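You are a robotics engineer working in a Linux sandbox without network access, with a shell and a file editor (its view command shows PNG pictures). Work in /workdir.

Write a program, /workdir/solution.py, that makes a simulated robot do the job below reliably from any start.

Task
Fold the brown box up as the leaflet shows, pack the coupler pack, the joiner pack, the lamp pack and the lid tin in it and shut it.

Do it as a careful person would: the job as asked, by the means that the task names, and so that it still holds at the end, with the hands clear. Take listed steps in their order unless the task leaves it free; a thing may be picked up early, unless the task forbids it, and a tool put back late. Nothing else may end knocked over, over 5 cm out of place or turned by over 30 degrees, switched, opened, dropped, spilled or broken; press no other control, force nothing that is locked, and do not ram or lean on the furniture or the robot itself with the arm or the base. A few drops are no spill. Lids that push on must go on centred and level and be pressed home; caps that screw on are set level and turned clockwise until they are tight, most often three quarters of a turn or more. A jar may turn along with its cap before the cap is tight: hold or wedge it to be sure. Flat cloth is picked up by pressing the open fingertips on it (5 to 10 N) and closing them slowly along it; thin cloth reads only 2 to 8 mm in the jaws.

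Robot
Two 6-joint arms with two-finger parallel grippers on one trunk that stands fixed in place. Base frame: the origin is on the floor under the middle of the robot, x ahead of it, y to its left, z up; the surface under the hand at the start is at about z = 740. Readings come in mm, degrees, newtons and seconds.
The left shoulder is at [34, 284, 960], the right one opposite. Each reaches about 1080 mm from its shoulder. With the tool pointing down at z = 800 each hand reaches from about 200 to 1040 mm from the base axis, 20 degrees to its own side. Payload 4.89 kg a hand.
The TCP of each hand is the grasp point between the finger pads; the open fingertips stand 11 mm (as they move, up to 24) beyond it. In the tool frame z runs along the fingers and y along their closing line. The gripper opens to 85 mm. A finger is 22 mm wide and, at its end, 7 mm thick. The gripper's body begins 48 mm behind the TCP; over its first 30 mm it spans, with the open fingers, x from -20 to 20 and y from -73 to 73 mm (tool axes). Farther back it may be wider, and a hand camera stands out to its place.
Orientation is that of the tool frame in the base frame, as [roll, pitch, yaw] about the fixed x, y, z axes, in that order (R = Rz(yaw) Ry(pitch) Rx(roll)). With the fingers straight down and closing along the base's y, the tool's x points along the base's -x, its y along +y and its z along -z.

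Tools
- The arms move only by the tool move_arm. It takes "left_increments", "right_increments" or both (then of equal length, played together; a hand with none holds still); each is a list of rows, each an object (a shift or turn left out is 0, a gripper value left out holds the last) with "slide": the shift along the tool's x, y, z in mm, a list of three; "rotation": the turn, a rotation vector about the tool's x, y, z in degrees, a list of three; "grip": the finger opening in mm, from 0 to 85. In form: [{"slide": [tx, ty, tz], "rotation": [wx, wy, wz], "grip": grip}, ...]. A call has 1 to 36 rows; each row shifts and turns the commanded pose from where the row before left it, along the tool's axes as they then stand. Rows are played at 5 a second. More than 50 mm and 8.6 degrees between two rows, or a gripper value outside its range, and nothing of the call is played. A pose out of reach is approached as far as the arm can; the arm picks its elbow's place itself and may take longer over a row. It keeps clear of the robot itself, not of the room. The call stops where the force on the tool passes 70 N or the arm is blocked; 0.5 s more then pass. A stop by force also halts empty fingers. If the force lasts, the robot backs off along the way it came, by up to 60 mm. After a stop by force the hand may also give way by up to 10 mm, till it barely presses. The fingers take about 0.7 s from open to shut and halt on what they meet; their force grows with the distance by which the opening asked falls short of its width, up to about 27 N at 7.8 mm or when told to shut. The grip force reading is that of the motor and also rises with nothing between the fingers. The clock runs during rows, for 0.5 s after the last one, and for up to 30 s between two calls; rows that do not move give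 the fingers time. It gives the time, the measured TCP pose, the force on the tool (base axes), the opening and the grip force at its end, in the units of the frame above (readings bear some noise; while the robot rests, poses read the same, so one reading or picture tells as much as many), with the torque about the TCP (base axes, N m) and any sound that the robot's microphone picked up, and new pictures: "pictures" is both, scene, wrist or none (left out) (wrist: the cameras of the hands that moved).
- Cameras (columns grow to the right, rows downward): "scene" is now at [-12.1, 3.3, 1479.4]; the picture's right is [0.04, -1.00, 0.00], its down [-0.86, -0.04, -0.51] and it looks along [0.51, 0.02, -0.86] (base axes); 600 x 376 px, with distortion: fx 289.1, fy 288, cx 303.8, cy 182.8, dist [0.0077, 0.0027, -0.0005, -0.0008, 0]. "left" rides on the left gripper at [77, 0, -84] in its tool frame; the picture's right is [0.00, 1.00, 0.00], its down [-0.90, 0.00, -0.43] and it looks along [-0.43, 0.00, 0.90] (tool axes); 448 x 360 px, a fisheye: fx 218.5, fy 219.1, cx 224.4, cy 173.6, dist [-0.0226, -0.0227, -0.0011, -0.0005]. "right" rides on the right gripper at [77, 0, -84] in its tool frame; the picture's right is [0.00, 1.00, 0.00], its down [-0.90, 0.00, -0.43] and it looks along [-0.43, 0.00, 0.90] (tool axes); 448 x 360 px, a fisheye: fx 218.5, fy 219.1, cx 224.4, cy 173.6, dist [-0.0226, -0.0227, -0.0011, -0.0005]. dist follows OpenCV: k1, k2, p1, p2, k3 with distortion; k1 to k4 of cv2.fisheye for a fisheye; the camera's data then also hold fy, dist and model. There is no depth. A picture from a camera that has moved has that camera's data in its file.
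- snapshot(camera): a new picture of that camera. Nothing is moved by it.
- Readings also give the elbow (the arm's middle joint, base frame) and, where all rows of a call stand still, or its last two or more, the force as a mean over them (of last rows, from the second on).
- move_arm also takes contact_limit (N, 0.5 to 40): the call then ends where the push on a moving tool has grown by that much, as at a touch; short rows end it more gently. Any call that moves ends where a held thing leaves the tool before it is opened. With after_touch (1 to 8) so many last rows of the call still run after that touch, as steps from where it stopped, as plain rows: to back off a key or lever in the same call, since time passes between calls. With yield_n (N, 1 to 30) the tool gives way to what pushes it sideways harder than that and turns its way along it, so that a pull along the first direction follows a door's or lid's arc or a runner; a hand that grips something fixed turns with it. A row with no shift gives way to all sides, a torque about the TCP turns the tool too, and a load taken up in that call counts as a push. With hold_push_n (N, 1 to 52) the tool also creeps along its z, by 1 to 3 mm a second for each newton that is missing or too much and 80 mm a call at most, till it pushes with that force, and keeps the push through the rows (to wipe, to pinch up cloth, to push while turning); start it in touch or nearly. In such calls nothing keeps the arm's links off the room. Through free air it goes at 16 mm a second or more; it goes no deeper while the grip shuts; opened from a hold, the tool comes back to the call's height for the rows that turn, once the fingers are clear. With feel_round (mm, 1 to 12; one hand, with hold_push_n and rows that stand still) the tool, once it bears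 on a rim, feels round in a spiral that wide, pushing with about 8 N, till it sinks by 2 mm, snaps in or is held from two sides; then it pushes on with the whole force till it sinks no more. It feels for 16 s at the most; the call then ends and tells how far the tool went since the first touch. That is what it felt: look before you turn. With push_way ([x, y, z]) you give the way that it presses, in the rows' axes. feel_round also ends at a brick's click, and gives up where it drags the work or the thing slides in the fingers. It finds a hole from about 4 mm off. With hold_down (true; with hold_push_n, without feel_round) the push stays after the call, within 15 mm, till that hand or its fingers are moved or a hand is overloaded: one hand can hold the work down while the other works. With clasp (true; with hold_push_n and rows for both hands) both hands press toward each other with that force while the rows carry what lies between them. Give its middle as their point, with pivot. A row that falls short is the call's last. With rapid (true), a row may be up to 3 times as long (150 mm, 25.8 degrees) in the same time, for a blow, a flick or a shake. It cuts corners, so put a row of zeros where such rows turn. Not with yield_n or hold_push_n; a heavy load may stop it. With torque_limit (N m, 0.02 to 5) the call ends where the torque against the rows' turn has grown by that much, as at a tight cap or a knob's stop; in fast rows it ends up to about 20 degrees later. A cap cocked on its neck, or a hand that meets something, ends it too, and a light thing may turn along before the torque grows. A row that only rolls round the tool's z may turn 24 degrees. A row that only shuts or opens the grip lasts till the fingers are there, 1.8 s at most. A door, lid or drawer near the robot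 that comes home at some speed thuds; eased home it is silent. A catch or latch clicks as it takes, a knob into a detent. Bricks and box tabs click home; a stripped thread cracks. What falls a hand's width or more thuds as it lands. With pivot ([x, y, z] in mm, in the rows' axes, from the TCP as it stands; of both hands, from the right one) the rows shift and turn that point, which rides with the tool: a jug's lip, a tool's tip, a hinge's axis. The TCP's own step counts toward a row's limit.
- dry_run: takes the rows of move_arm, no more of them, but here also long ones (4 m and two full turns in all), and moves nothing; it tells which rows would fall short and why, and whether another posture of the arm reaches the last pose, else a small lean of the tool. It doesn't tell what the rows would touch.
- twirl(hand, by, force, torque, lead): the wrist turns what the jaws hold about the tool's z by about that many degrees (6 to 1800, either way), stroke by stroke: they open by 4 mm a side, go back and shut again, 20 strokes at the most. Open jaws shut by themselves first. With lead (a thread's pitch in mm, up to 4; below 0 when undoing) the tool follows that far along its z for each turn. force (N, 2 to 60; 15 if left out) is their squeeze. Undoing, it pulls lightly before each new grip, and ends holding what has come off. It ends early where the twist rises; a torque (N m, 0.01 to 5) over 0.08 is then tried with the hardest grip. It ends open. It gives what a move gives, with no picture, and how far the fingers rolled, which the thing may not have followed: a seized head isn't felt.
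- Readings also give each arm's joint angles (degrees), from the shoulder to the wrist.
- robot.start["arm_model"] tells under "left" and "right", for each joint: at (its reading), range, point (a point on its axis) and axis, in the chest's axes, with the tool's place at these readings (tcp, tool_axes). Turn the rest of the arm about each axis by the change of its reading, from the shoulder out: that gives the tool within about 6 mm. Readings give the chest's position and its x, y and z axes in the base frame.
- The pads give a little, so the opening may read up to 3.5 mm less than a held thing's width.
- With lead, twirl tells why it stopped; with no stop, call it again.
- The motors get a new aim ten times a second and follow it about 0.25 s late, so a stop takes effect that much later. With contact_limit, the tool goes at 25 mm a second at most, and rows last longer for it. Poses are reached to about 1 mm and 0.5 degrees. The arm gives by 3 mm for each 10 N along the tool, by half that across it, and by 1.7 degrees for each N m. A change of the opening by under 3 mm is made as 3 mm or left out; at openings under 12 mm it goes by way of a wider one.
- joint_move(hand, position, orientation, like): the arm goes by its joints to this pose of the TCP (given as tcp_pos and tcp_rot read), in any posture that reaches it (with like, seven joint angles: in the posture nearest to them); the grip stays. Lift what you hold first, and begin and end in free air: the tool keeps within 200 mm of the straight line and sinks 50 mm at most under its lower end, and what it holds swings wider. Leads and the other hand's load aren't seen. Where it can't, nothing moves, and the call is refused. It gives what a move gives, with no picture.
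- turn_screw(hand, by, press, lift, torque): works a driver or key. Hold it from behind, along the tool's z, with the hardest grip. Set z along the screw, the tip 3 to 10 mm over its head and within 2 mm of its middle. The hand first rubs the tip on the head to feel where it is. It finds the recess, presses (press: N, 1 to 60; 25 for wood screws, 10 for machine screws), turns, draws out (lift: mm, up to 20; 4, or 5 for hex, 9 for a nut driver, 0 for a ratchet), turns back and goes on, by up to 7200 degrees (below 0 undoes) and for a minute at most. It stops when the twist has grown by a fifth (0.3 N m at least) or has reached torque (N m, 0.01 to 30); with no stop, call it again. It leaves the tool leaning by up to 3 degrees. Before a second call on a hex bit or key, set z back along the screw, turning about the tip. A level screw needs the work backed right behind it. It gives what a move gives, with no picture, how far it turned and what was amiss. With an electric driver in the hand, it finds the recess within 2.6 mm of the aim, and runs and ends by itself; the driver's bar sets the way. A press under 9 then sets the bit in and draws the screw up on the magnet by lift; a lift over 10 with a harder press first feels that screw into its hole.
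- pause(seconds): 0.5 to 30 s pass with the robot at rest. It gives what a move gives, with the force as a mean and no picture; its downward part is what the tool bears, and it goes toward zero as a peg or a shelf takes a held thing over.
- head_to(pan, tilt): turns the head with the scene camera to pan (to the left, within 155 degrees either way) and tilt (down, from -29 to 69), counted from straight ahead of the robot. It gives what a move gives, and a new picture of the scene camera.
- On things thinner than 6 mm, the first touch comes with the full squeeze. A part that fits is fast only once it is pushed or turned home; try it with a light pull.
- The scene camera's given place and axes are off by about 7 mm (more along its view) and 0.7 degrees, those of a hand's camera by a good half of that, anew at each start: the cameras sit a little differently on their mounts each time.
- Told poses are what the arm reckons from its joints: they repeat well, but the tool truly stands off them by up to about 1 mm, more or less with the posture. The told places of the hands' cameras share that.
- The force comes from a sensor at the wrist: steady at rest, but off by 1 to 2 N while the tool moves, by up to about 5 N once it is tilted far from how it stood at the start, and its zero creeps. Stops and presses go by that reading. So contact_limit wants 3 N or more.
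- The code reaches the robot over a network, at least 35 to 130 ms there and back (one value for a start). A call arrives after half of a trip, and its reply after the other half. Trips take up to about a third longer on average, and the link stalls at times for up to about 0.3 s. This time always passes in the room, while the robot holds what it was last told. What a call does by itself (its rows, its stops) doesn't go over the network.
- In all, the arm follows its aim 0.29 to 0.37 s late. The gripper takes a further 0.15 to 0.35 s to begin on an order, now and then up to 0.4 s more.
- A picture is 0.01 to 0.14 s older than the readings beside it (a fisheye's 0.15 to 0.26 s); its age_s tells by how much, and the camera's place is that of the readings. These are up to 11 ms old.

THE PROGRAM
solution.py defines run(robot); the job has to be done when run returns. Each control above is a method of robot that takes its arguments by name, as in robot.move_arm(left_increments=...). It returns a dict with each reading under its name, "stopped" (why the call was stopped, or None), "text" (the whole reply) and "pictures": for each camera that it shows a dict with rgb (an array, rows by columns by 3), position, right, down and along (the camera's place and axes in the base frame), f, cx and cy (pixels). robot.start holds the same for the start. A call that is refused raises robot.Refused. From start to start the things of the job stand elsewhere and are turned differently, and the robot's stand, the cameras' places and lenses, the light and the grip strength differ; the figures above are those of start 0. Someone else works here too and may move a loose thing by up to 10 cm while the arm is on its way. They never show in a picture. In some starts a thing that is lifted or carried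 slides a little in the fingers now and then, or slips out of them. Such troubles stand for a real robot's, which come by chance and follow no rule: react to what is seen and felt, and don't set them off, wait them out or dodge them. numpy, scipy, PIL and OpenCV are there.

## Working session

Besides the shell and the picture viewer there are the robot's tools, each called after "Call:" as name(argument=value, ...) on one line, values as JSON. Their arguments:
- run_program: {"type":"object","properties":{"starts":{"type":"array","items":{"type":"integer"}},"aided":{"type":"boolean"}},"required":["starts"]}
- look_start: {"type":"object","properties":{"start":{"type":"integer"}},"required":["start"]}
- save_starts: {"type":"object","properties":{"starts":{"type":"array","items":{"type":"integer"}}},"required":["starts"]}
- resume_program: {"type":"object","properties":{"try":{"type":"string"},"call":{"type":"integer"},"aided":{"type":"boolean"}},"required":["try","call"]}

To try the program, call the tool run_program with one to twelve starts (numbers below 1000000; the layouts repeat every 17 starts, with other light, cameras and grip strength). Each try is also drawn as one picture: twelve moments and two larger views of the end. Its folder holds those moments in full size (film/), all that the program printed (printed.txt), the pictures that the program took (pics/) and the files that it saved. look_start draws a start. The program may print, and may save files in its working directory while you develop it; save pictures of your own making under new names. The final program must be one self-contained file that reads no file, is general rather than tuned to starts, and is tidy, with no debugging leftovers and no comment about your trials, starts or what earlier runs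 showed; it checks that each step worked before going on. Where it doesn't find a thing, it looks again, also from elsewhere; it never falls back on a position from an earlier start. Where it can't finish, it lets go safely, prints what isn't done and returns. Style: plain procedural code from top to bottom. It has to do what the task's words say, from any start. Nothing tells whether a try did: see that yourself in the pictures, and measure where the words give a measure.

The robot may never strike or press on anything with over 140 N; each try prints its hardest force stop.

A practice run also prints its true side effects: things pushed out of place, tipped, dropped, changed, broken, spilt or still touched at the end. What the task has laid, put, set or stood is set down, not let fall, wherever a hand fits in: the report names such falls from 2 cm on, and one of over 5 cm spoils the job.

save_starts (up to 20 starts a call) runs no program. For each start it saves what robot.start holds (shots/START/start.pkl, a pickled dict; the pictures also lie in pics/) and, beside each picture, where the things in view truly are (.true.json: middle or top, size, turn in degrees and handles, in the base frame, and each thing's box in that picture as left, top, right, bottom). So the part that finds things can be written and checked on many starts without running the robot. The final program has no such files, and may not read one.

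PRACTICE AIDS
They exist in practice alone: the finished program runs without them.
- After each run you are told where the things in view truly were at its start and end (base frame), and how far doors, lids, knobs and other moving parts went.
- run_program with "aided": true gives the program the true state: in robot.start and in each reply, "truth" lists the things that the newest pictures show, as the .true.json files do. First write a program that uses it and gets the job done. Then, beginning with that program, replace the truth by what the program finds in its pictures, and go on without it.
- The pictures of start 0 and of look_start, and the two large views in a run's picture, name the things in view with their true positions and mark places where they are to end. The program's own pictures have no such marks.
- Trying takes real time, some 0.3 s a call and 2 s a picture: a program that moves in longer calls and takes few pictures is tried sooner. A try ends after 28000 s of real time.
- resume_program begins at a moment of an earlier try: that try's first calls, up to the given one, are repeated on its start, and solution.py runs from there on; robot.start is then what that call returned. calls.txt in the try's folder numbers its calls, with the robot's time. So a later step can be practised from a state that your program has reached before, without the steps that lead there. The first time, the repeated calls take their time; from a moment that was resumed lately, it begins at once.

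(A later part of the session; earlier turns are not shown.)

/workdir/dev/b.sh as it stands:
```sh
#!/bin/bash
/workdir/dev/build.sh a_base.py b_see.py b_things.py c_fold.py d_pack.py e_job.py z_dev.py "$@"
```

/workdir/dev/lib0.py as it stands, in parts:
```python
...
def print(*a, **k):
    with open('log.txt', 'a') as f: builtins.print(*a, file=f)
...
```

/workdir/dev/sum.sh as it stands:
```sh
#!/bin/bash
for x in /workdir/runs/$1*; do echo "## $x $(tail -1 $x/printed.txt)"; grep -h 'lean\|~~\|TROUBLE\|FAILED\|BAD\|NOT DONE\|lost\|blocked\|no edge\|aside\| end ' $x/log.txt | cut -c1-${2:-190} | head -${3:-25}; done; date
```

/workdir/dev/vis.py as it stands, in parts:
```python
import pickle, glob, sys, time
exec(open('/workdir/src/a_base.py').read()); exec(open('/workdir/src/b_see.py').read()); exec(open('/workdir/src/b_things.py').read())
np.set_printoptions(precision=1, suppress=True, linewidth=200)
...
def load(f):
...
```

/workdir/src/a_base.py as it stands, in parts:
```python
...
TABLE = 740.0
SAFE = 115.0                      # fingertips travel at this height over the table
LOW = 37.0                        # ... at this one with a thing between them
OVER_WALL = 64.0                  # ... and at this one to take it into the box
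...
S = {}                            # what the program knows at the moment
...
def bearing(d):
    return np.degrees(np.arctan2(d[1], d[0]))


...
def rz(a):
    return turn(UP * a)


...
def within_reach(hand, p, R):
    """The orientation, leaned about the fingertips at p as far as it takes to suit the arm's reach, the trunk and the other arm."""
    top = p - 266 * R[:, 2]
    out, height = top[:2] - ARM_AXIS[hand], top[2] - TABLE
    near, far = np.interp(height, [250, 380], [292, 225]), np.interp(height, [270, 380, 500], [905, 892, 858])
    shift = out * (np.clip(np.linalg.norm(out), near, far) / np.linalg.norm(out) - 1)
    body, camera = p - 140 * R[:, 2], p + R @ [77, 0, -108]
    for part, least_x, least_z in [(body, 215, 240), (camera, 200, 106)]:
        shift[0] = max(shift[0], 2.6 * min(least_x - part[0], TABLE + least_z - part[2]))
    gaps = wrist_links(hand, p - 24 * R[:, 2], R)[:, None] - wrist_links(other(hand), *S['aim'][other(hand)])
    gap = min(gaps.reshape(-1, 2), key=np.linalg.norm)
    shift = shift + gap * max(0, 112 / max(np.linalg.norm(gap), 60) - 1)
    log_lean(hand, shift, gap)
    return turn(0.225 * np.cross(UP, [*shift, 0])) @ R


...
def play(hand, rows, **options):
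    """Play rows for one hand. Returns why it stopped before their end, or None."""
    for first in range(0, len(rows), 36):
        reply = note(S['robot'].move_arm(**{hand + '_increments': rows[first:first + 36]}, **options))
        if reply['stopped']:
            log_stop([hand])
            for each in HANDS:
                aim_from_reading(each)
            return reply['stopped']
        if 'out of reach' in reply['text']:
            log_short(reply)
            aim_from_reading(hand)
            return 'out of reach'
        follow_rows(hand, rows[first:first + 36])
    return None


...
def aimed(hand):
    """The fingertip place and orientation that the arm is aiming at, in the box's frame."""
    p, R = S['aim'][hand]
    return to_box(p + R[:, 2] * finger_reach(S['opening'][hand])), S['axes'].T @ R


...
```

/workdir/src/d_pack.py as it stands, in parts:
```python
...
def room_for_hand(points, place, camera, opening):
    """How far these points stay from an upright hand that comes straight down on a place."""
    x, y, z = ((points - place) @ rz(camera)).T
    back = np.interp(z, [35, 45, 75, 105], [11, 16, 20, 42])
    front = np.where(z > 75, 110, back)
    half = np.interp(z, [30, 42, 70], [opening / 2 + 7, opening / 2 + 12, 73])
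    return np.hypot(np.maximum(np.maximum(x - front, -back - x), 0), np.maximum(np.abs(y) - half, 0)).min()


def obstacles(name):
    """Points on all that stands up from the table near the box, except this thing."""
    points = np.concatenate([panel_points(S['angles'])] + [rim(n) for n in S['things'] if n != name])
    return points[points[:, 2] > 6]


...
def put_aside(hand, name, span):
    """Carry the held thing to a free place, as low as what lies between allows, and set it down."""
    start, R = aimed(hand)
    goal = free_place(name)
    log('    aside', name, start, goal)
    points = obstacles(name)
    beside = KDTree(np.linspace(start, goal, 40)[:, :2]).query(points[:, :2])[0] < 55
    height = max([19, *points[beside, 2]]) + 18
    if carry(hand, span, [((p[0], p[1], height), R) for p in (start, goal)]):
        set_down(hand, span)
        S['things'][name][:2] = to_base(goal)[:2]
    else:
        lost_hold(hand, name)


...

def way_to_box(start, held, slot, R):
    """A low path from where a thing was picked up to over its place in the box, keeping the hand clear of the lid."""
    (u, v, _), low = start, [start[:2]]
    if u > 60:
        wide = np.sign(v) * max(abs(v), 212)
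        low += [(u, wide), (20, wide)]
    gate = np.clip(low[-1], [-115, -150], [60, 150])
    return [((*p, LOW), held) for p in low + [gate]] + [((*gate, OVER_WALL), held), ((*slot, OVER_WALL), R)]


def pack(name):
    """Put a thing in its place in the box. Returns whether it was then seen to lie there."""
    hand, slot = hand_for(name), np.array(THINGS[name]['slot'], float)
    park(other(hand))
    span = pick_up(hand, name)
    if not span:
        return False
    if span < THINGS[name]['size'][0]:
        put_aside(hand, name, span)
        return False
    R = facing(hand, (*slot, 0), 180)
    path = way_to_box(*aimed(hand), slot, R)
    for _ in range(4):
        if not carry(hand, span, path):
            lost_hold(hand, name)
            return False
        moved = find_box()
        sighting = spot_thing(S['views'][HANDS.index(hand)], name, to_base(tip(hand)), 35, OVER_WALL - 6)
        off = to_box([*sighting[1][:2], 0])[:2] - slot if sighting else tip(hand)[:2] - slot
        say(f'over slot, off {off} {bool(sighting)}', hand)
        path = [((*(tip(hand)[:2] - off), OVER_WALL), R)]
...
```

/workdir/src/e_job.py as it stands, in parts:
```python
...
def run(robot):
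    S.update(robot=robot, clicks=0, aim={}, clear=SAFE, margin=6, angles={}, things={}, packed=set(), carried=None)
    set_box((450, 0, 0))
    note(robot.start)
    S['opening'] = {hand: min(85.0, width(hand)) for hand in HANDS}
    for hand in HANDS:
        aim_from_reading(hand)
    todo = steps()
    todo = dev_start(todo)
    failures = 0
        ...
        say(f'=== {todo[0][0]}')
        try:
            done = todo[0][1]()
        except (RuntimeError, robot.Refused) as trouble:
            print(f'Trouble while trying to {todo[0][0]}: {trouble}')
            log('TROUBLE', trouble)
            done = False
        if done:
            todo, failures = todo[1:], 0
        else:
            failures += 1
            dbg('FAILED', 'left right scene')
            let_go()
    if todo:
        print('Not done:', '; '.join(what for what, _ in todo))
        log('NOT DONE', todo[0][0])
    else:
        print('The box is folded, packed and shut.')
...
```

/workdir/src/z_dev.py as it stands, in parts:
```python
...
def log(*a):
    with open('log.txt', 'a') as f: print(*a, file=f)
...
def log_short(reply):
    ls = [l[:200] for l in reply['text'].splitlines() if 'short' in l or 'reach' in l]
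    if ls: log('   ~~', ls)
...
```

```bash
cd /workdir && grep -A60 '=== pack' runs/060_start18/log.txt | cut -c1-230 | head -62; grep -A22 '=== shut' runs/060_start35/log.txt | cut -c1-230 | head -24
```

```text
[657] === pack the things 
    coupler pack d39 [  51.6 -300.9] -70 err [-0.6 -0.9] 1 z9
[669] down | l [  51.5 -301.1    5.9] F[-0.6 -0.7  0.5] w79 
[672] gripped 62 | l [  51.5 -301.2    5.5] F[-1.2 -0.1  0.4] w62 
    find d40 0.73 moved [-1.3 -1.6 -0.5] err [1.1 0.7 0.3]  BW=41 FW=90 IW=101 LBE=89 LLW=95 LS=89 lid=6 flap=79 RBE=88 WT=78
[684] over slot, off [-0.8  1.3] True | l [24.4 34.7 66.1] F[-1.1 -0.9 -0.3] w62 
[689] set down | l [24.4 33.9  8.5] F[-0.9  0.   0.6] w62 STOP stopped in row 17 (left hand): the force on the tool changed by as much as was asked; the commanded pose now l
    coupler pack d41 [27.1 35.4] 89 err [3. 2.] -0 z12
    lid tin d42 [290.4  68.8] -28 err [-1.   1.2] 0 z9
[707] down | r [290.3  69.    6.2] F[-0.4  0.7 -0.6] w62 
[711] gripped 45 | r [290.6  69.1   4.8] F[-0.6  0.6 -1.5] w44 
    find d43 0.90 moved [1.2 1.6 0.1] err [-0.7 -0.1  0.4]  BW=41 FW=90 IW=101 LBE=89 lid=6 flap=79 RBE=88 RLW=94 RS=89 WT=78
[724] over slot, off [3.8 1. ] True | r [ 29.4 -40.4  64.6] F[-0.8  1.6 -1. ] w44 
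[730] set down | r [ 26.  -41.5   7.8] F[-0.6  1.  -0.4] w44 STOP stopped in row 17 (right hand): the force on the tool changed by as much as was asked; the commanded pose now 
    lid tin d44 [ 25.6 -41.4] -28 err [-1.5  0. ] 0 z12
    joiner pack d45 [ 104.3 -199.7] 72 err [-2.2 -0.4] 1 z9
[748] down | l [ 104.7 -199.3    5.6] F[-0.3 -0.2  0.4] w78 
[751] gripped 60 | l [ 104.3 -199.3    6. ] F[-0.4 -0.7  2.6] w60 
    find d46 0.80 moved [-0.3 -0.9  0.2] err [-0.   0.5  0.7]  BW=41 FW=90 IW=101 LBE=89 LLW=95 LS=89 lid=6 RBE=88 RS=89 WT=78
[764] over slot, off [0.8 2.1] True | l [-21.   36.3  65.5] F[-0.4 -0.3 -0.6] w60 
[769] set down | l [-22.2  34.5   8.9] F[-0.6  0.2  0.3] w60 STOP stopped in row 16 (left hand): the force on the tool changed by as much as was asked; the commanded pose now l
    joiner pack d47 [-16.8  35.6] 89 err [6.  0.8] 0 z12
    lamp pack d48 [ 23.  210.3] 61 err [-0.9  0.4] -2 z9
[787] down | r [ 23.2 210.6   5.6] F[-0.6  1.  -0.4] w69 
[790] gripped 52 | r [ 23.2 210.5   5.8] F[-0.9  1.2 -0.8] w52 
    find d49 0.91 moved [0.1 0.7 0. ] err [-0.5 -0.1  0.7]  BW=41 FW=90 IW=101 LBE=89 LS=89 lid=6 RBE=88 RLW=94 RS=89 WT=78
[798] over slot, off [-0.5  0.8] True | r [-20.3 -38.6  65.4] F[ 0.3  0.9 -0.6] w52 
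[803] set down | r [-19.6 -39.1   7.2] F[0.2 0.7 0.2] w52 STOP stopped in row 17 (right hand): the force on the tool changed by as much as was asked; the commanded pose now 
    lamp pack d50 [-20.4 -39. ] -89 err [-1.9 -0.4] -0 z12
    find d51 0.81 moved [0.3 0.6 0.1] err [-1.  -0.5  0.8]  BW=41 LBE=89 LLW=95 LS=89 lid=6 flap=79 RS=89 WT=78
    coupler pack d52 [26.5 36.4] 88 err [0. 2.] -1 z12
    lid tin d52 [ 28.  -40.5] -29 err [0.8 0.8] 0 z12
    joiner pack d52 [-22.8  37. ] 90 err [-1.   1.2] 0 z12
    lamp pack d52 [-18.2 -38.7] -89 err [-0.3 -0.6] 0 z12
[818] === shut the lid 
    find d53 0.75 moved [ 0.  -0.3 -0.1] err [-0.9 -0.2  0.6]  BW=41 FW=90 IW=101 LBE=89 LLW=95 LS=89 flap=79 RBE=88 RS=89 WT=78
    lean right [21.2 21.1] gap 390
   ~~ ["right hand out of reach, approached as far as the arm can: row 4 (row 4: the arm would meet the robot's body; short by 11.0 mm and 2.0 degrees)"]
TROUBLE the right arm could not follow its path
     FAILED BW=41 FW=90 IW=101 LLW=95 LS=89 lid=6 flap=79 RLW=94 RS=89 WT=78 [-0.9 -0.2  0.6]
[834] === shut the lid 
    find d54 0.78 moved [ 0.  -0.1 -0.1] err [-0.8 -0.2  0.5]  
    lean right [21.1 21.2] gap 390
   ~~ ["right hand out of reach, approached as far as the arm can: row 10 (row 10: the arm would meet the robot's body; short by 23.0 mm and 2.0 degrees)"]
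   ~~ ["right hand out of reach, approached as far as the arm can: row 3 (row 3: the arm would meet the robot's body; short by 7.0 mm and 2.0 degrees)"]
TROUBLE the right arm could not follow its path
     FAILED FW=90 IW=101 LBE=89 LLW=95 LS=89 lid=6 flap=79 RLW=94 RS=89 WT=78 [-0.8 -0.2  0.5]
[851] === shut the lid 
    find d55 0.77 moved [ 0.3 -0.2  0.1] err [-1.   0.1  0.6]  
    lean right [21.2 21.1] gap 391
   ~~ ["right hand out of reach, approached as far as the arm can: row 10 (row 10: the arm would meet the robot's body; short by 15.0 mm and 1.0 degrees)"]
   ~~ ["right hand out of reach, approached as far as the arm can: row 4 (row 4: the arm would meet the robot's body; short by 5.0 mm and 1.0 degrees)"]
TROUBLE the right arm could not follow its path
     FAILED BW=41 FW=90 IW=101 LLW=95 LS=89 lid=6 flap=79 RLW=94 RS=89 WT=78 [-1.   0.1  0.6]
NOT DONE shut the lid
     end BW=41 FW=90 IW=101 LFE=90 LLW=95 LS=89 lid=6 flap=79 RLW=94 RS=89 WT=78 [-1.   0.1  0.6]
[835] === shut the lid 
    find d53 0.71 moved [ 0.5  0.  -0. ] err [0.3 0.2 0.7]  BW=41 FW=90 IW=102 LBE=89 LLW=96 LS=89 flap=79 RBE=89 RS=89 WT=77
    lean right [22.3 21.8] gap 391
   ~~ ["right hand out of reach, approached as far as the arm can: row 10 (row 10: the arm would meet the robot's body; short by 22.0 mm and 2.0 degrees)"]
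   ~~ ["right hand out of reach, approached as far as the arm can: row 3 (row 3: the arm would meet the robot's body; short by 5.0 mm and 1.0 degrees)"]
TROUBLE the right arm could not follow its path
     FAILED BW=41 FW=90 IW=102 LLW=96 LS=89 lid=6 flap=79 RLW=95 RS=89 WT=77 [0.3 0.2 0.7]
[854] === shut the lid 
    find d54 0.72 moved [-0.4  0.1  0.1] err [ 0.6 -0.1  0.9]  
    lean right [22.5 21.9] gap 391
   ~~ ["right hand out of reach, approached as far as the arm can: row 10 (row 10: the arm would meet the robot's body; short by 27.0 mm and 2.0 degrees)"]
   ~~ ["right hand out of reach, approached as far as the arm can: row 3 (row 3: the arm would meet the robot's body; short by 7.0 mm and 2.0 degrees)"]
TROUBLE the right arm could not follow its path
     FAILED FW=90 IW=102 LLW=96 LS=89 lid=6 flap=79 RBE=89 RLW=95 RS=89 WT=77 [-0.3  0.4  0.9]
[873] === shut the lid 
    find d55 0.71 moved [0.4 0.2 0.1] err [-0.7  0.4  1. ]  
    lean right [22.2 21.5] gap 391
   ~~ ["right hand out of reach, approached as far as the arm can: row 10 (row 10: the arm would meet the robot's body; short by 22.0 mm and 2.0 degrees)"]
   ~~ ["right hand out of reach, approached as far as the arm can: row 3 (row 3: the arm would meet the robot's body; short by 7.0 mm and 2.0 degrees)"]
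TROUBLE the right arm could not follow its path
     FAILED FW=90 IW=102 LLW=96 LS=89 lid=6 flap=79 RBE=89 RLW=95 RS=89 WT=77 [-0.7  0.4  1. ]
NOT DONE shut the lid
     end FW=90 IW=102 LFE=90 LLW=96 LS=89 lid=6 flap=79 RBE=89 RLW=95 RS=89 WT=77 [-0.7  0.4  1. ]
```

View /workdir/runs/060_start18/film.png

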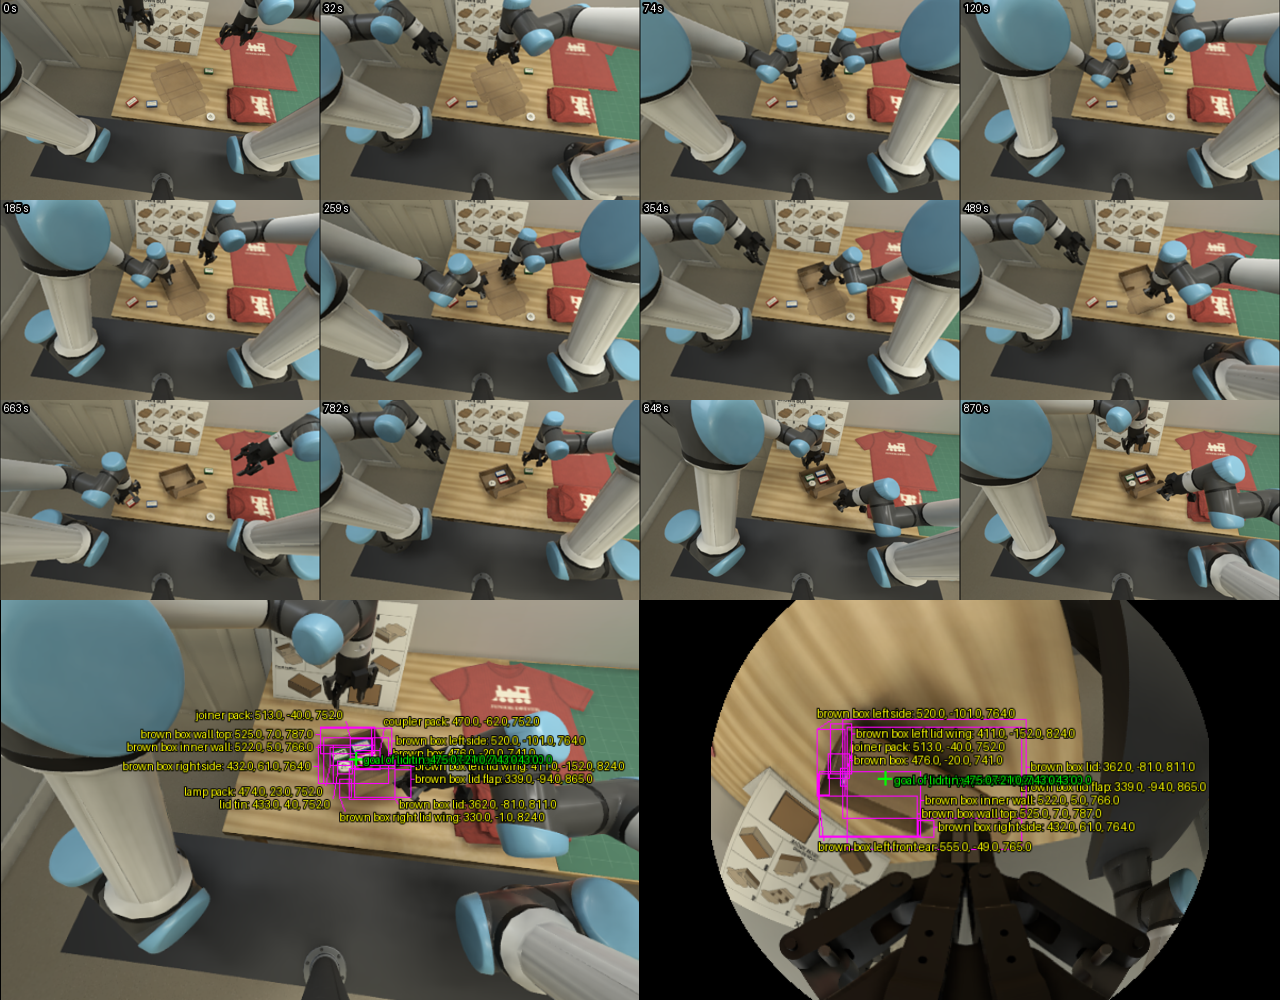

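```bash
cd /workdir && python3 - <<'EOF'
import json,glob
for f in glob.glob('shots/1/*scene*.true.json')+glob.glob('shots/1/pics/*scene*.true.json'):
    d=json.load(open(f))
    for t in (d if isinstance(d,list) else d.get('things',d)):
        if isinstance(t,dict) and 'box' not in t['name']: print({k:t[k] for k in t if k in('name','centre','size','yaw')})
EOF
ls shots | head -30; ls shots/1
```

```text
{'name': 'coupler pack', 'centre': [286.0, 218.0, 749.0], 'size': [62.0, 40.0, 19.0], 'yaw': 138.0}
{'name': 'joiner pack', 'centre': [288.0, 105.0, 749.0], 'size': [60.0, 36.0, 18.0], 'yaw': -80.0}
{'name': 'lamp pack', 'centre': [556.0, -216.0, 749.0], 'size': [52.0, 38.0, 19.0], 'yaw': -88.0}
{'name': 'lid tin', 'centre': [251.0, -219.0, 749.0], 'size': [45.0, 45.0, 18.0], 'yaw': -34.0}
{'name': 'red t-shirt', 'centre': [734.0, -550.0, 743.0]}
{'name': 'folded red t-shirt', 'centre': [340.0, -437.0, 771.0], 'size': [215.0, 244.0, 21.0], 'yaw': 1.0}
{'name': 'folded red t-shirt', 'centre': [347.0, -428.0, 750.0], 'size': [215.0, 244.0, 21.0], 'yaw': -1.0}
0
1
10
11
12
13
14
15
16
2
3
4
5
6
7
8
9
pics
start.pkl
```

```bash
cd /workdir && python3 - <<'EOF'
s=open('src/d_pack.py').read()
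old=s[s.index("    x, y, z = ((points - place) @ rz(camera)).T"):s.index("def obstacles(name)")]
new='''    x, y, z = ((points - place) @ rz(camera)).T

    def room(middle, half_x, half_y):
        return np.hypot(np.maximum(np.abs(x - middle) - half_x, 0), np.maximum(np.abs(y) - half_y, 0))

    body = room(0, np.interp(z, [35, 45, 75, 105], [11, 16, 20, 42]), np.interp(z, [30, 42, 70], [opening / 2 + 7, opening / 2 + 12, 73]))
    return np.where(z > 75, np.minimum(body, room(55, 55, 35)), body).min()


'''
s=s.replace(old,new)
old=s[s.index("def way_to_box("):s.index("def pack(name)")]
new='''def way_to_box(name, start, held, span):
    """A low path from where a thing was picked up to beside the box. It goes round the lid as closely as the hand allows."""
    (u, v, _), points = start, obstacles(name)

    def room(p):
        return room_for_hand(points[points[:, 2] > LOW - 12], (*p, LOW), bearing(held[:, 0]), span)

    low = [(u, v), np.clip((u, v), [-115, -150], [20, 150])]
    for wide in np.sign(v) * np.arange(150, 240, 10) if u > 20 else []:
        low = [(u, v), (min(u, 200), wide), (20, wide), (20, 150 * np.sign(v))]
        if min(room(p) for a, b in zip(low, low[1:3]) for p in np.linspace(a, b, 12)) >= min(room(low[0]), 15):
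            break
    log('    way', np.array(low).ravel())
    return [((*p, LOW), held) for p in low[:-1]] + [((*low[-1], z), held) for z in (LOW, OVER_WALL)]


'''
s=s.replace(old,new)
s=s.replace("    path = way_to_box(*aimed(hand), slot, R)\n","    path = way_to_box(name, *aimed(hand), span) + [((*slot, OVER_WALL), R)]\n")
s=s.replace("    height = max([19, *points[beside, 2]]) + 18\n","    height = max([LOW, *points[beside, 2] + 18])\n")
open('src/d_pack.py','w').write(s)

s=open('src/a_base.py').read()
s=s.replace("LOW = 37.0 ","LOW = 52.0 ")
s=s.replace("near, far = np.interp(height, [250, 380], [292, 225]), np.interp(height, [270, 380, 500], [905, 892, 858])",
 "near = np.interp(height, [300, 400], [296, 235]) + S['slack']\n    far = np.interp(height, [270, 380, 500], [905, 892, 858]) - S['slack']")
s=s.replace("2.6 * min(least_x - part[0], TABLE + least_z - part[2]))","2.6 * min(least_x - part[0], TABLE + least_z - part[2]) + S['slack'])")
s=s.replace("max(0, 112 / max(","max(0, (112 + S['slack']) / max(")
s=s.replace("            log_short(reply)\n","            log_short(reply)\n            S['slack'] = min(S['slack'] + 10, 40)\n")
open('src/a_base.py','w').write(s)

s=open('src/e_job.py').read()
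s=s.replace("clear=SAFE, margin=6,","clear=SAFE, margin=6, slack=0,")
s=s.replace("            todo, failures = todo[1:], 0\n","            todo, failures, S['slack'] = todo[1:], 0, 0\n")
open('src/e_job.py','w').write(s)
EOF
sed -n '/def within_reach/,/return turn/p' src/a_base.py; dev/b.sh
```

```text
def within_reach(hand, p, R):
    """The orientation, leaned about the fingertips at p as far as it takes to suit the arm's reach, the trunk and the other arm."""
    top = p - 266 * R[:, 2]
    out, height = top[:2] - ARM_AXIS[hand], top[2] - TABLE
    near = np.interp(height, [300, 400], [296, 235]) + S['slack']
    far = np.interp(height, [270, 380, 500], [905, 892, 858]) - S['slack']
    shift = out * (np.clip(np.linalg.norm(out), near, far) / np.linalg.norm(out) - 1)
    body, camera = p - 140 * R[:, 2], p + R @ [77, 0, -108]
    for part, least_x, least_z in [(body, 215, 240), (camera, 200, 106)]:
        shift[0] = max(shift[0], 2.6 * min(least_x - part[0], TABLE + least_z - part[2]) + S['slack'])
    gaps = wrist_links(hand, p - 24 * R[:, 2], R)[:, None] - wrist_links(other(hand), *S['aim'][other(hand)])
    gap = min(gaps.reshape(-1, 2), key=np.linalg.norm)
    shift = shift + gap * max(0, (112 + S['slack']) / max(np.linalg.norm(gap), 60) - 1)
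    log_lean(hand, shift, gap)
    return turn(0.225 * np.cross(UP, [*shift, 0])) @ R
```

Call:
run_program(starts=[18,35,36,41], aided=true)

```text
start 18: the program ran to its end; ended at 974 s after 586 calls; force stops 1, the hardest at 81 N; side effects: none; picture: runs/061_start18/film.png
truly, at the start (base frame, mm): brown box middle [463.0, -20.0, 741.0], turned 118.0 degrees; coupler pack middle [286.0, 218.0, 749.0], turned 138.0 degrees; brown box inside top [462.0, -20.0, 743.0], turned 118.0 degrees; joiner pack middle [288.0, 105.0, 749.0], turned -80.0 degrees; lamp pack middle [556.0, -216.0, 749.0], turned -88.0 degrees; lid tin middle [251.0, -219.0, 749.0], turned -34.0 degrees; brown box left side middle [518.0, -120.0, 741.0], turned to 0.0 degrees (shut 90.0, open 0.0); brown box left back ear middle [446.0, -158.0, 741.0], turned to 0.0 degrees (shut 90.0, open 0.0); brown box left front ear middle [592.0, -80.0, 741.0], turned to -0.0 degrees (shut 90.0, open 0.0); brown box right front ear middle [483.0, 121.0, 741.0], turned to -0.0 degrees (shut 90.0, open 0.0); brown box left lid wing middle [371.0, -187.0, 741.0], turned to 0.0 degrees (shut 90.0, open 0.0); brown box inner wall middle [580.0, 44.0, 741.0], turned to 0.0 degrees (shut 90.0, open 0.0); brown box wall top middle [558.0, 32.0, 741.0], turned to -0.0 degrees (shut 90.0, open 0.0); brown box right side middle [409.0, 81.0, 741.0], turned to 0.0 degrees (shut 90.0, open 0.0); brown box front wall middle [535.0, 19.0, 741.0], turned to -0.0 degrees (shut 90.0, open 0.0); folded red t-shirt middle [340.0, -437.0, 771.0], turned 1.0 degrees
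truly, at the end (base frame, mm): brown box middle [487.0, -34.0, 741.0], turned 169.0 degrees; coupler pack middle [517.0, -62.0, 752.0], turned -8.0 degrees; brown box inside top [487.0, -36.0, 743.0], turned 169.0 degrees; joiner pack middle [528.0, -19.0, 752.0], turned 167.0 degrees; lamp pack middle [453.0, -3.0, 752.0], turned -12.0 degrees; lid tin middle [441.0, -43.0, 752.0], turned 44.0 degrees; folded red t-shirt middle [340.0, -437.0, 771.0], turned 1.0 degrees; folded red t-shirt middle [347.0, -428.0, 750.0], turned -1.0 degrees; brown box wall top middle [498.0, 20.0, 788.0], turned to 72.3 degrees (shut 90.0, open 0.0); brown box front wall middle [498.0, 24.0, 764.0], turned to 89.7 degrees (shut 90.0, open 0.0); brown box inner wall middle [497.0, 17.0, 766.0], turned to 106.3 degrees (shut 90.0, open 0.0); brown box right side middle [397.0, -16.0, 764.0], turned to 89.9 degrees (shut 90.0, open 0.0); brown box lid flap middle [477.0, -85.0, 897.0], turned to -21.7 degrees (shut 90.0, open 0.0); brown box right lid wing middle [392.0, -69.0, 825.0], turned to 93.1 degrees (shut 90.0, open 0.0); brown box lid middle [473.0, -102.0, 828.0], turned to 58.0 degrees (shut 90.0, open 0.0); brown box left lid wing middle [561.0, -103.0, 825.0], turned to 92.0 degrees (shut 90.0, open 0.0)
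truly, parts that move: brown box left side turns from 90 (shut) to 0 (open) degrees: 0 at the start, 0 to 135.9 on the way, 89.9 at the end; brown box left back ear turns from 90 (shut) to 0 (open) degrees: 0 at the start, -3 to 156.5 on the way, 89 at the end; brown box left front ear turns from 90 (shut) to 0 (open) degrees: -0 at the start, -3 to 154.1 on the way, 89.6 at the end; brown box right front ear turns from 90 (shut) to 0 (open) degrees: -0 at the start, -1.9 to 152.5 on the way, 89.6 at the end; brown box left lid wing turns from 90 (shut) to 0 (open) degrees: 0 at the start, 0 to 165.2 on the way, 92 at the end; brown box inner wall turns from 90 (shut) to 0 (open) degrees: 0 at the start, 0 to 145.3 on the way, 106.3 at the end; brown box wall top turns from 90 (shut) to 0 (open) degrees: -0 at the start, -0 to 79.3 on the way, 72.3 at the end; brown box right side turns from 90 (shut) to 0 (open) degrees: 0 at the start, 0 to 135.2 on the way, 89.9 at the end
Not done: shut the lid

start 35: the program ran to its end; ended at 912 s after 516 calls; force stops 0; side effects: none; picture: runs/061_start35/film.png
truly, at the start (base frame, mm): brown box middle [463.0, -20.0, 741.0], turned 118.0 degrees; coupler pack middle [286.0, 218.0, 749.0], turned 138.0 degrees; brown box inside top [462.0, -20.0, 743.0], turned 118.0 degrees; joiner pack middle [288.0, 105.0, 749.0], turned -80.0 degrees; lamp pack middle [556.0, -216.0, 749.0], turned -88.0 degrees; lid tin middle [251.0, -219.0, 749.0], turned -34.0 degrees; box leaflet middle [784.0, 63.0, 873.0], turned -92.0 degrees; brown box inner wall middle [580.0, 44.0, 741.0], turned to 0.0 degrees (shut 90.0, open 0.0); brown box right front ear middle [483.0, 121.0, 741.0], turned to -0.0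 degrees (shut 90.0, open 0.0); brown box wall top middle [558.0, 32.0, 741.0], turned to -0.0 degrees (shut 90.0, open 0.0); brown box left back ear middle [446.0, -158.0, 741.0], turned to 0.0 degrees (shut 90.0, open 0.0); folded red t-shirt middle [340.0, -437.0, 771.0], turned 1.0 degrees; brown box front wall middle [535.0, 19.0, 741.0], turned to -0.0 degrees (shut 90.0, open 0.0); brown box left side middle [518.0, -120.0, 741.0], turned to 0.0 degrees (shut 90.0, open 0.0); brown box left lid wing middle [371.0, -187.0, 741.0], turned to 0.0 degrees (shut 90.0, open 0.0); folded red t-shirt middle [347.0, -428.0, 750.0], turned -1.0 degrees
truly, at the end (base frame, mm): folded red t-shirt middle [340.0, -437.0, 771.0], turned 1.0 degrees; folded red t-shirt middle [347.0, -428.0, 750.0], turned -1.0 degrees; brown box right side middle [436.0, 62.0, 764.0], turned to 89.6 degrees (shut 90.0, open 0.0); brown box left side middle [523.0, -100.0, 764.0], turned to 89.6 degrees (shut 90.0, open 0.0); brown box wall top middle [529.0, 8.0, 787.0], turned to 80.0 degrees (shut 90.0, open 0.0); brown box back wall middle [426.0, -47.0, 764.0], turned to 87.3 degrees (shut 90.0, open 0.0); brown box front wall middle [532.0, 9.0, 764.0], turned to 89.4 degrees (shut 90.0, open 0.0); brown box inner wall middle [526.0, 6.0, 766.0], turned to 98.9 degrees (shut 90.0, open 0.0); brown box lid flap middle [522.0, 4.0, 767.0], turned to 86.2 degrees (shut 90.0, open 0.0); brown box lid middle [473.0, -22.0, 786.0], turned to 93.4 degrees (shut 90.0, open 0.0); box leaflet middle [784.0, 63.0, 873.0], turned -92.0 degrees; red t-shirt middle [734.0, -550.0, 743.0], its own corners (two of the hem, then the upper outer ends) [[474.0, -368.0, 742.0], [474.0, -732.0, 745.0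], [861.0, -824.0, 745.0], [861.0, -276.0, 743.0]], the middle of its top edge [958.0, -550.0, 742.0], 100% lying open
truly, parts that move: brown box inner wall turns from 90 (shut) to 0 (open) degrees: 0 at the start, 0 to 145 on the way, 98.9 at the end; brown box right front ear turns from 90 (shut) to 0 (open) degrees: -0 at the start, -2.4 to 153.4 on the way, 89.6 at the end; brown box wall top turns from 90 (shut) to 0 (open) degrees: -0 at the start, -0 to 83.8 on the way, 80 at the end; brown box left back ear turns from 90 (shut) to 0 (open) degrees: 0 at the start, -4.5 to 154.7 on the way, 89.4 at the end; brown box front wall turns from 90 (shut) to 0 (open) degrees: -0 at the start, -0.1 to 90.6 on the way, 89.4 at the end; brown box left side turns from 90 (shut) to 0 (open) degrees: 0 at the start, 0 to 136.6 on the way, 89.6 at the end; brown box left lid wing turns from 90 (shut) to 0 (open) degrees: 0 at the start, 0 to 168.5 on the way, 96.5 at the end; brown box lid turns from 90 (shut) to 0 (open) degrees: -0 at the start, -0.1 to 93.4 on the way, 93.4 at the end
The box is folded, packed and shut.

start 36: the program ran to its end; ended at 926 s after 541 calls; force stops 0; side effects: none; picture: runs/061_start36/film.png
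truly, at the start (base frame, mm): brown box middle [372.0, 27.0, 741.0], turned -70.0 degrees; coupler pack middle [302.0, 204.0, 749.0], turned -159.0 degrees; brown box inside top [374.0, 28.0, 743.0], turned -70.0 degrees; joiner pack middle [432.0, 297.0, 749.0], turned 121.0 degrees; lamp pack middle [457.0, -173.0, 749.0], turned -81.0 degrees; lid tin middle [259.0, -192.0, 749.0], turned 74.0 degrees; brown box right lid wing middle [558.0, -16.0, 741.0], turned to 0.0 degrees (shut 90.0, open 0.0); brown box right back ear middle [487.0, -53.0, 741.0], turned to 0.0 degrees (shut 90.0, open 0.0); brown box right side middle [410.0, -81.0, 741.0], turned to 0.0 degrees (shut 90.0, open 0.0); box leaflet middle [809.0, 42.0, 873.0], turned -82.0 degrees; brown box lid middle [521.0, 80.0, 741.0], turned to -0.0 degrees (shut 90.0, open 0.0); brown box back wall middle [449.0, 54.0, 741.0], turned to -0.0 degrees (shut 90.0, open 0.0); brown box lid flap middle [589.0, 104.0, 741.0], turned to 0.0 degrees (shut 90.0, open 0.0); brown box right front ear middle [331.0, -109.0, 741.0], turned to -0.0 degrees (shut 90.0, open 0.0); brown box front wall middle [295.0, 0.0, 741.0], turned to -0.0 degrees (shut 90.0, open 0.0); folded red t-shirt middle [340.0, -387.0, 771.0], turned 1.0 degrees
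truly, at the end (base frame, mm): brown box middle [372.0, 23.0, 741.0], turned -70.0 degrees; brown box inside top [374.0, 24.0, 743.0], turned -70.0 degrees; folded red t-shirt middle [340.0, -387.0, 771.0], turned 1.0 degrees; folded red t-shirt middle [347.0, -377.0, 750.0], turned -1.0 degrees; brown box right side middle [404.0, -62.0, 764.0], turned to 89.6 degrees (shut 90.0, open 0.0); brown box left side middle [340.0, 109.0, 764.0], turned to 89.6 degrees (shut 90.0, open 0.0); brown box wall top middle [320.0, 4.0, 787.0], turned to 78.6 degrees (shut 90.0, open 0.0); brown box back wall middle [429.0, 44.0, 764.0], turned to 87.3 degrees (shut 90.0, open 0.0); brown box lid middle [379.0, 26.0, 785.0], turned to 94.0 degrees (shut 90.0, open 0.0); brown box inner wall middle [323.0, 5.0, 766.0], turned to 100.3 degrees (shut 90.0, open 0.0); brown box lid flap middle [327.0, 7.0, 766.0], turned to 85.7 degrees (shut 90.0, open 0.0); brown box front wall middle [317.0, 3.0, 764.0], turned to 89.5 degrees (shut 90.0, open 0.0)
truly, parts that move: brown box right lid wing turns from 90 (shut) to 0 (open) degrees: 0 at the start, 0 to 166 on the way, 95.2 at the end; brown box right back ear turns from 90 (shut) to 0 (open) degrees: 0 at the start, -3.1 to 153.9 on the way, 88 at the end; brown box right side turns from 90 (shut) to 0 (open) degrees: 0 at the start, 0 to 135.9 on the way, 89.6 at the end; brown box lid turns from 90 (shut) to 0 (open) degrees: -0 at the start, -0.2 to 94 on the way, 94 at the end; brown box back wall turns from 90 (shut) to 0 (open) degrees: -0 at the start, -0.2 to 90.6 on the way, 87.3 at the end; brown box lid flap turns from 90 (shut) to 0 (open) degrees: 0 at the start, 0 to 134.3 on the way, 85.7 at the end; brown box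 right front ear turns from 90 (shut) to 0 (open) degrees: -0 at the start, -3.1 to 152.6 on the way, 89.6 at the end; brown box front wall turns from 90 (shut) to 0 (open) degrees: -0 at the start, -0.1 to 90.6 on the way, 89.5 at the end
The box is folded, packed and shut.

start 41: the program ran to its end; ended at 921 s after 548 calls; force stops 0; side effects: none; picture: runs/061_start41/film.png
truly, at the start (base frame, mm): brown box middle [412.0, -111.0, 741.0], turned -88.0 degrees; coupler pack middle [412.0, 126.0, 749.0], turned -45.0 degrees; brown box inside top [414.0, -111.0, 743.0], turned -88.0 degrees; joiner pack middle [583.0, 65.0, 749.0], turned 168.0 degrees; lamp pack middle [507.0, -332.0, 749.0], turned 45.0 degrees; lid tin middle [381.0, -322.0, 749.0], turned 150.0 degrees; folded red t-shirt middle [390.0, -537.0, 771.0], turned 1.0 degrees; folded red t-shirt middle [397.0, -527.0, 750.0], turned -1.0 degrees; brown box left lid wing middle [569.0, -1.0, 741.0], turned to 0.0 degrees (shut 90.0, open 0.0); brown box left back ear middle [489.0, 6.0, 741.0], turned to 0.0 degrees (shut 90.0, open 0.0); box leaflet middle [802.0, -27.0, 873.0], turned -85.0 degrees; brown box right back ear middle [498.0, -222.0, 741.0], turned to 0.0 degrees (shut 90.0, open 0.0); brown box left side middle [408.0, 3.0, 741.0], turned to 0.0 degrees (shut 90.0, open 0.0); brown box right lid wing middle [577.0, -208.0, 741.0], turned to 0.0 degrees (shut 90.0, open 0.0); brown box right side middle [417.0, -225.0, 741.0], turned to 0.0 degrees (shut 90.0, open 0.0); brown box lid middle [570.0, -105.0, 741.0], turned to -0.0 degrees (shut 90.0, open 0.0)
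truly, at the end (base frame, mm): brown box inside top [416.0, -114.0, 743.0], turned -88.0 degrees; folded red t-shirt middle [390.0, -537.0, 771.0], turned 1.0 degrees; folded red t-shirt middle [397.0, -527.0, 750.0], turned -1.0 degrees; brown box left side middle [410.0, -22.0, 764.0], turned to 89.7 degrees (shut 90.0, open 0.0); brown box right side middle [417.0, -206.0, 764.0], turned to 89.7 degrees (shut 90.0, open 0.0); brown box lid middle [421.0, -114.0, 785.0], turned to 94.2 degrees (shut 90.0, open 0.0); brown box wall top middle [358.0, -116.0, 787.0], turned to 75.7 degrees (shut 90.0, open 0.0); brown box lid flap middle [366.0, -116.0, 765.0], turned to 85.5 degrees (shut 90.0, open 0.0); brown box inner wall middle [362.0, -116.0, 766.0], turned to 103.1 degrees (shut 90.0, open 0.0); brown box front wall middle [355.0, -116.0, 764.0], turned to 89.6 degrees (shut 90.0, open 0.0); brown box back wall middle [474.0, -112.0, 764.0], turned to 87.3 degrees (shut 90.0, open 0.0)
truly, parts that move: brown box left lid wing turns from 90 (shut) to 0 (open) degrees: 0 at the start, 0 to 164.4 on the way, 94 at the end; brown box left back ear turns from 90 (shut) to 0 (open) degrees: 0 at the start, -2.4 to 156.5 on the way, 89.4 at the end; brown box right back ear turns from 90 (shut) to 0 (open) degrees: 0 at the start, -3.2 to 154.4 on the way, 89.4 at the end; brown box left side turns from 90 (shut) to 0 (open) degrees: 0 at the start, 0 to 135.6 on the way, 89.7 at the end; brown box right lid wing turns from 90 (shut) to 0 (open) degrees: 0 at the start, 0 to 168.4 on the way, 96.2 at the end; brown box right side turns from 90 (shut) to 0 (open) degrees: 0 at the start, 0 to 136 on the way, 89.7 at the end; brown box lid turns from 90 (shut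) to 0 (open) degrees: -0 at the start, -0.2 to 95.3 on the way, 94.2 at the end; brown box right front ear turns from 90 (shut) to 0 (open) degrees: -0 at the start, -3.2 to 154.4 on the way, 89.6 at the end
The box is folded, packed and shut.
```

```bash
cd /workdir && dev/sum.sh 061; grep -h ' way' runs/061*/log.txt; grep -A16 '=== shut' runs/061_start18/log.txt | cut -c1-200
```

```text
## /workdir/runs/061_start18 Not done: shut the lid
    find d33 0.77 moved [ 2.6  0.9 -0.1] err [-3.4  0.4 -0. ] BAD IW=103 LBE=89 LLW=95 LS=89 flap=79 RBE=87 RS=89
    lean right [12.6 13.1] gap 583
    lean right [5.7 5.8] gap 390
    lean right [41.6 41.9] gap 390
    find d55 0.44 moved [-23.4 -80.7  27.8] err [14.3 -0.1  0.1] BAD BW=39 LBE=89 LLW=94 LS=88 lid=37 flap=8 RBE=88 RLW=94 WT=74
     FAILED BW=39 LBE=89 LLW=94 LS=88 lid=37 flap=8 RBE=88 RLW=94 [-0.9 -0.3 -0.1]
     FAILED BW=38 FW=90 LBE=88 LLW=94 lid=46 flap=-21 RLW=94 WT=74 [-1.  -0.3 -0.3]
     FAILED FW=90 IW=106 LLW=92 lid=58 flap=-22 RLW=93 RS=90 WT=72 [ 0.1  1.1 -0.1]
NOT DONE shut the lid
     end FW=90 IW=106 LLW=92 lid=58 flap=-22 RLW=93 RS=90 WT=72 [ 0.1  1.1 -0.1]
## /workdir/runs/061_start35 The box is folded, packed and shut.
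    find d30 0.78 moved [2.1 0.6 0.2] err [-2.7  0.7 -0.5] BAD IW=98 LBE=88 LS=89 flap=79 RBE=88 RS=89
    lean right [12.7 13.2] gap 583
    lean right [5.5 5.6] gap 389
    lean right [41.1 42. ] gap 389
     end BW=87 FW=89 IW=99 LBE=89 LS=90 lid=93 flap=86 RBE=89 RLW=95 RS=90 WT=80 [-0.  -0.1 -0.2]
## /workdir/runs/061_start36 The box is folded, packed and shut.
    aside coupler pack [ -6.9 188.8   3.7] [  1.1 211.4   0. ]
    lean left [  7.7 -11.3] gap 326
    find d41 0.86 moved [-1.  -0.4 -0.1] err [-2.8 -0.1 -0.3] BAD 
    find d54 0.86 moved [-2.2 -0.9  0.1] err [-2.8 -0.1 -0.2] BAD LBE=88 LLW=94 LS=89 lid=6 flap=80 RBE=88 RLW=95 RS=89
     end BW=87 FW=90 IW=100 LBE=89 LLW=94 LS=90 lid=94 flap=86 RLW=95 RS=90 WT=79 [-0.7  0.1  0.1]
## /workdir/runs/061_start41 The box is folded, packed and shut.
    lean right [6.  2.2] gap 327
    lean right [12.6  6. ] gap 313
    lean right [19.6 10.8] gap 308
    find d21 0.69 moved [-2.2 -0.4  0.2] err [-3.2  0.   0.4] BAD 
    find d33 0.76 moved [-2.9 -1.   0.1] err [-2.8 -0.3  0. ] BAD IW=102 LBE=89 LS=89 flap=80 RBE=88 RLW=96 RS=89
    aside joiner pack [176.5 169.2   3.9] [172.1 199.5   0. ]
     end BW=87 FW=90 IW=103 LLW=94 LS=90 lid=94 flap=86 RS=90 WT=76 [-0.4 -1.   0.2]
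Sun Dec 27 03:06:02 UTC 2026
    way [  52.  -301.1   52.  -160.    20.  -160.    20.  -150. ]
    way [290.9  66.2 200.  180.   20.  180.   20.  150. ]
    way [ 104.1 -200.8  104.1 -170.    20.  -170.    20.  -150. ]
    way [ 22.9 209.2  22.9 150.   20.  150.   20.  150. ]
    way [  55.8 -299.5   55.8 -160.    20.  -160.    20.  -150. ]
    way [291.5  68.4 200.  180.   20.  180.   20.  150. ]
    way [ 109.9 -198.2  109.9 -180.    20.  -180.    20.  -150. ]
    way [ 20.2 210.4  20.2 150.   20.  150.   20.  150. ]
    way [ -1.7 215.5  -1.7 150. ]
    way [-185.3 -165.9 -115.  -150. ]
    way [140.4 237.1 140.4 180.   20.  180.   20.  150. ]
    way [  10.1 -215.2   10.1 -150. ]
    way [  4.  241.2   4.  150. ]
    way [ -47.1 -207.3  -47.1 -150. ]
    way [168.4 202.4 168.4 150.   20.  150.   20.  150. ]
    way [  80.3 -222.2   80.3 -170.    20.  -170.    20.  -150. ]
[819] === shut the lid 
    find d53 0.73 moved [ 0.4 -0.1 -0.3] err [-0.2  0.3  0.3]  BW=42 FW=90 IW=104 LBE=89 LLW=95 LS=88 flap=79 RBE=88 RS=88 WT=75
    lean right [5.7 5.8] gap 390
    lean right [41.6 41.9] gap 390
[835] lid 55 | r [ 5.8  6.2 94.7] F[11.6  0.4  8.1] w0 | l [-74.4  -0.8  36.2] F[-9.7  0.4 -4. ] w60 
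[842] lid 70 | r [-6.4  6.  78.7] F[ 1.9 -0.5  0.9] w0 | l [-59.4  -6.4  54.2] F[-2.2 -0.4 -0.7] w0 
    rival 0.15 0.44 [-23.4 -80.7  27.8]
    find d55 0.44 moved [-23.4 -80.7  27.8] err [14.3 -0.1  0.1] BAD BW=39 LBE=89 LLW=94 LS=88 lid=37 flap=8 RBE=88 RLW=94 WT=74
    folds back lid [-12 -50 -49 -54 -45 -41 -40 -37 -23 -22 -12  -5  -1  -6 -11 -12 -16 -22 -23]
    rival 0.48 0.67 [ 8.3 12.7 -0.1]
    find d57 0.67 moved [ 8.3 12.7 -0.1] err [-0.9 -0.3 -0.1]  BW=39 LBE=89 LLW=94 LS=88 lid=37 flap=8 RBE=88 RLW=94
    folds back lid [25  3 -2  2  9 12 12 28 38 26 32 34 28 22 22 19 12 15  7]
     FAILED BW=39 LBE=89 LLW=94 LS=88 lid=37 flap=8 RBE=88 RLW=94 [-0.9 -0.3 -0.1]
[857] === shut the lid 
    rival 0.56 0.56 [ 0.6 -0.8  0.3]
    find d59 0.56 moved [ 0.6 -0.8  0.3] err [-0.6  0.7  0.2]  FW=90 IW=105 LLW=94 LS=88 lid=37 flap=8 RS=88 WT=74
[879] lid 55 | r [ 4.1  6.4 93.2] F[ 3.4 -1.5  4.2] w0 | l [-72.9  -0.1  37.2] F[-2.5 -0.2 -2. ] w60 
[886] lid 70 | r [-6.   6.3 78.9] F[ 2.4 -1.9  3.5] w0 | l [-58.7  -6.3  54. ] F[-2.6 -0.5 -1.8] w0 
[888] lid 76 | r [-8.4  6.5 71.8] F[ 2.1 -0.6  3.7] w0 | l [-58.9  -6.1  54.2] F[-2.6 -0.1 -1.5] w0 
[890] lid 80 | r [-9.5  6.7 67.4] F[ 2.1 -0.4  3.3] w0 | l [-61.9  -5.8  53.9] F[-2.4 -0.3 -1.5] w0 
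     guide off BW=88 FW=90 IW=105 LBE=89 LLW=94 LS=88 lid=81 flap=-11 RLW=94 WT=74 [-5.   0.1 -1.8]
[895] press 44 | r [-12.4   5.9  49.1] F[ 3.2 -0.1 11.3] w0 
[896] press 40 | r [-12.6   5.9  47.5] F[ 4.2 -0.7 17.3] w0 
[897] press 37 | r [-12.4   6.   46.6] F[ 5.8 -1.9 22.9] w0 
[898] press 35 | r [-12.2   6.2  44.4] F[ 4.3 -1.9 21.5] w0 
[899] press 33 | r [-12.2   6.2  41.8] F[ 4.6 -1.7 21.7] w0 
     pressed BW=88 FW=90 IW=105 LBE=89 LLW=94 LS=90 lid=96 flap=-78 RLW=94 WT=74 [-3.7 -0.2 -2.8]
    rival 0.59 0.59 [-1.8 -3.2  2.4]
    find d61 0.59 moved [-1.8 -3.2  2.4] err [-0.9 -0.4 -0.4]  BW=38 FW=90 LBE=88 LLW=94 lid=46 flap=-21 RLW=94 WT=74
    folds back lid [ 17 -11 -10  -5  -1  11  16  23  11  22  17  25  27  31  20  11   8   2  17]
--
[932] === shut the lid 
    find d63 0.60 moved [-0.3 -0.  -0.1] err [-0.8 -0.6 -0.4]  FW=90 IW=105 LLW=94 LS=90 lid=46 flap=-21 RLW=94 RS=90 WT=74
[950] !! | r [ 15.5   8.5 117.2] F[ 5.6 -0.2  4.9] w0 STOP stopped in row 11 (right hand): the force on the tool passed its limit at 81 N (the readings are from after th
[950] lid 55 | r [ 15.5   8.5 117.2] F[ 5.6 -0.2  4.9] w0 | l [-82.    1.1  36.8] F[-2.4 -1.7  1. ] w60 STOP stopped in row 11 (right hand): the force on the tool passed its limit at 81 N (the reading
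[958] lid 70 | r [-2.9  8.  87.8] F[16.1 -2.2 32.3] w0 | l [-57.6  -6.9  55.6] F[-3.2  0.3  0.5] w0 
    rival 0.18 0.84 [27.3 57.6 20.2]
    find d65 0.84 moved [27.3 57.6 20.2] err [ 0.2  1.3 -0.1]  FW=90 IW=106 LLW=92 lid=58 flap=-22 RLW=93 RS=90 WT=72
    folds back lid [29 -4 -6  2  1  7 12  8 11 15 20 26 28 27 44 22 21 18 19]
    find d66 0.81 moved [-0.2  0.1  0. ] err [ 0.1  1.1 -0.1]  
    folds back lid [29 -5 -6  0  1  6 13 11 14 15 22 27 28 28 43 24 21 18 18]
     FAILED FW=90 IW=106 LLW=92 lid=58 flap=-22 RLW=93 RS=90 WT=72 [ 0.1  1.1 -0.1]
NOT DONE shut the lid
     end FW=90 IW=106 LLW=92 lid=58 flap=-22 RLW=93 RS=90 WT=72 [ 0.1  1.1 -0.1]
```

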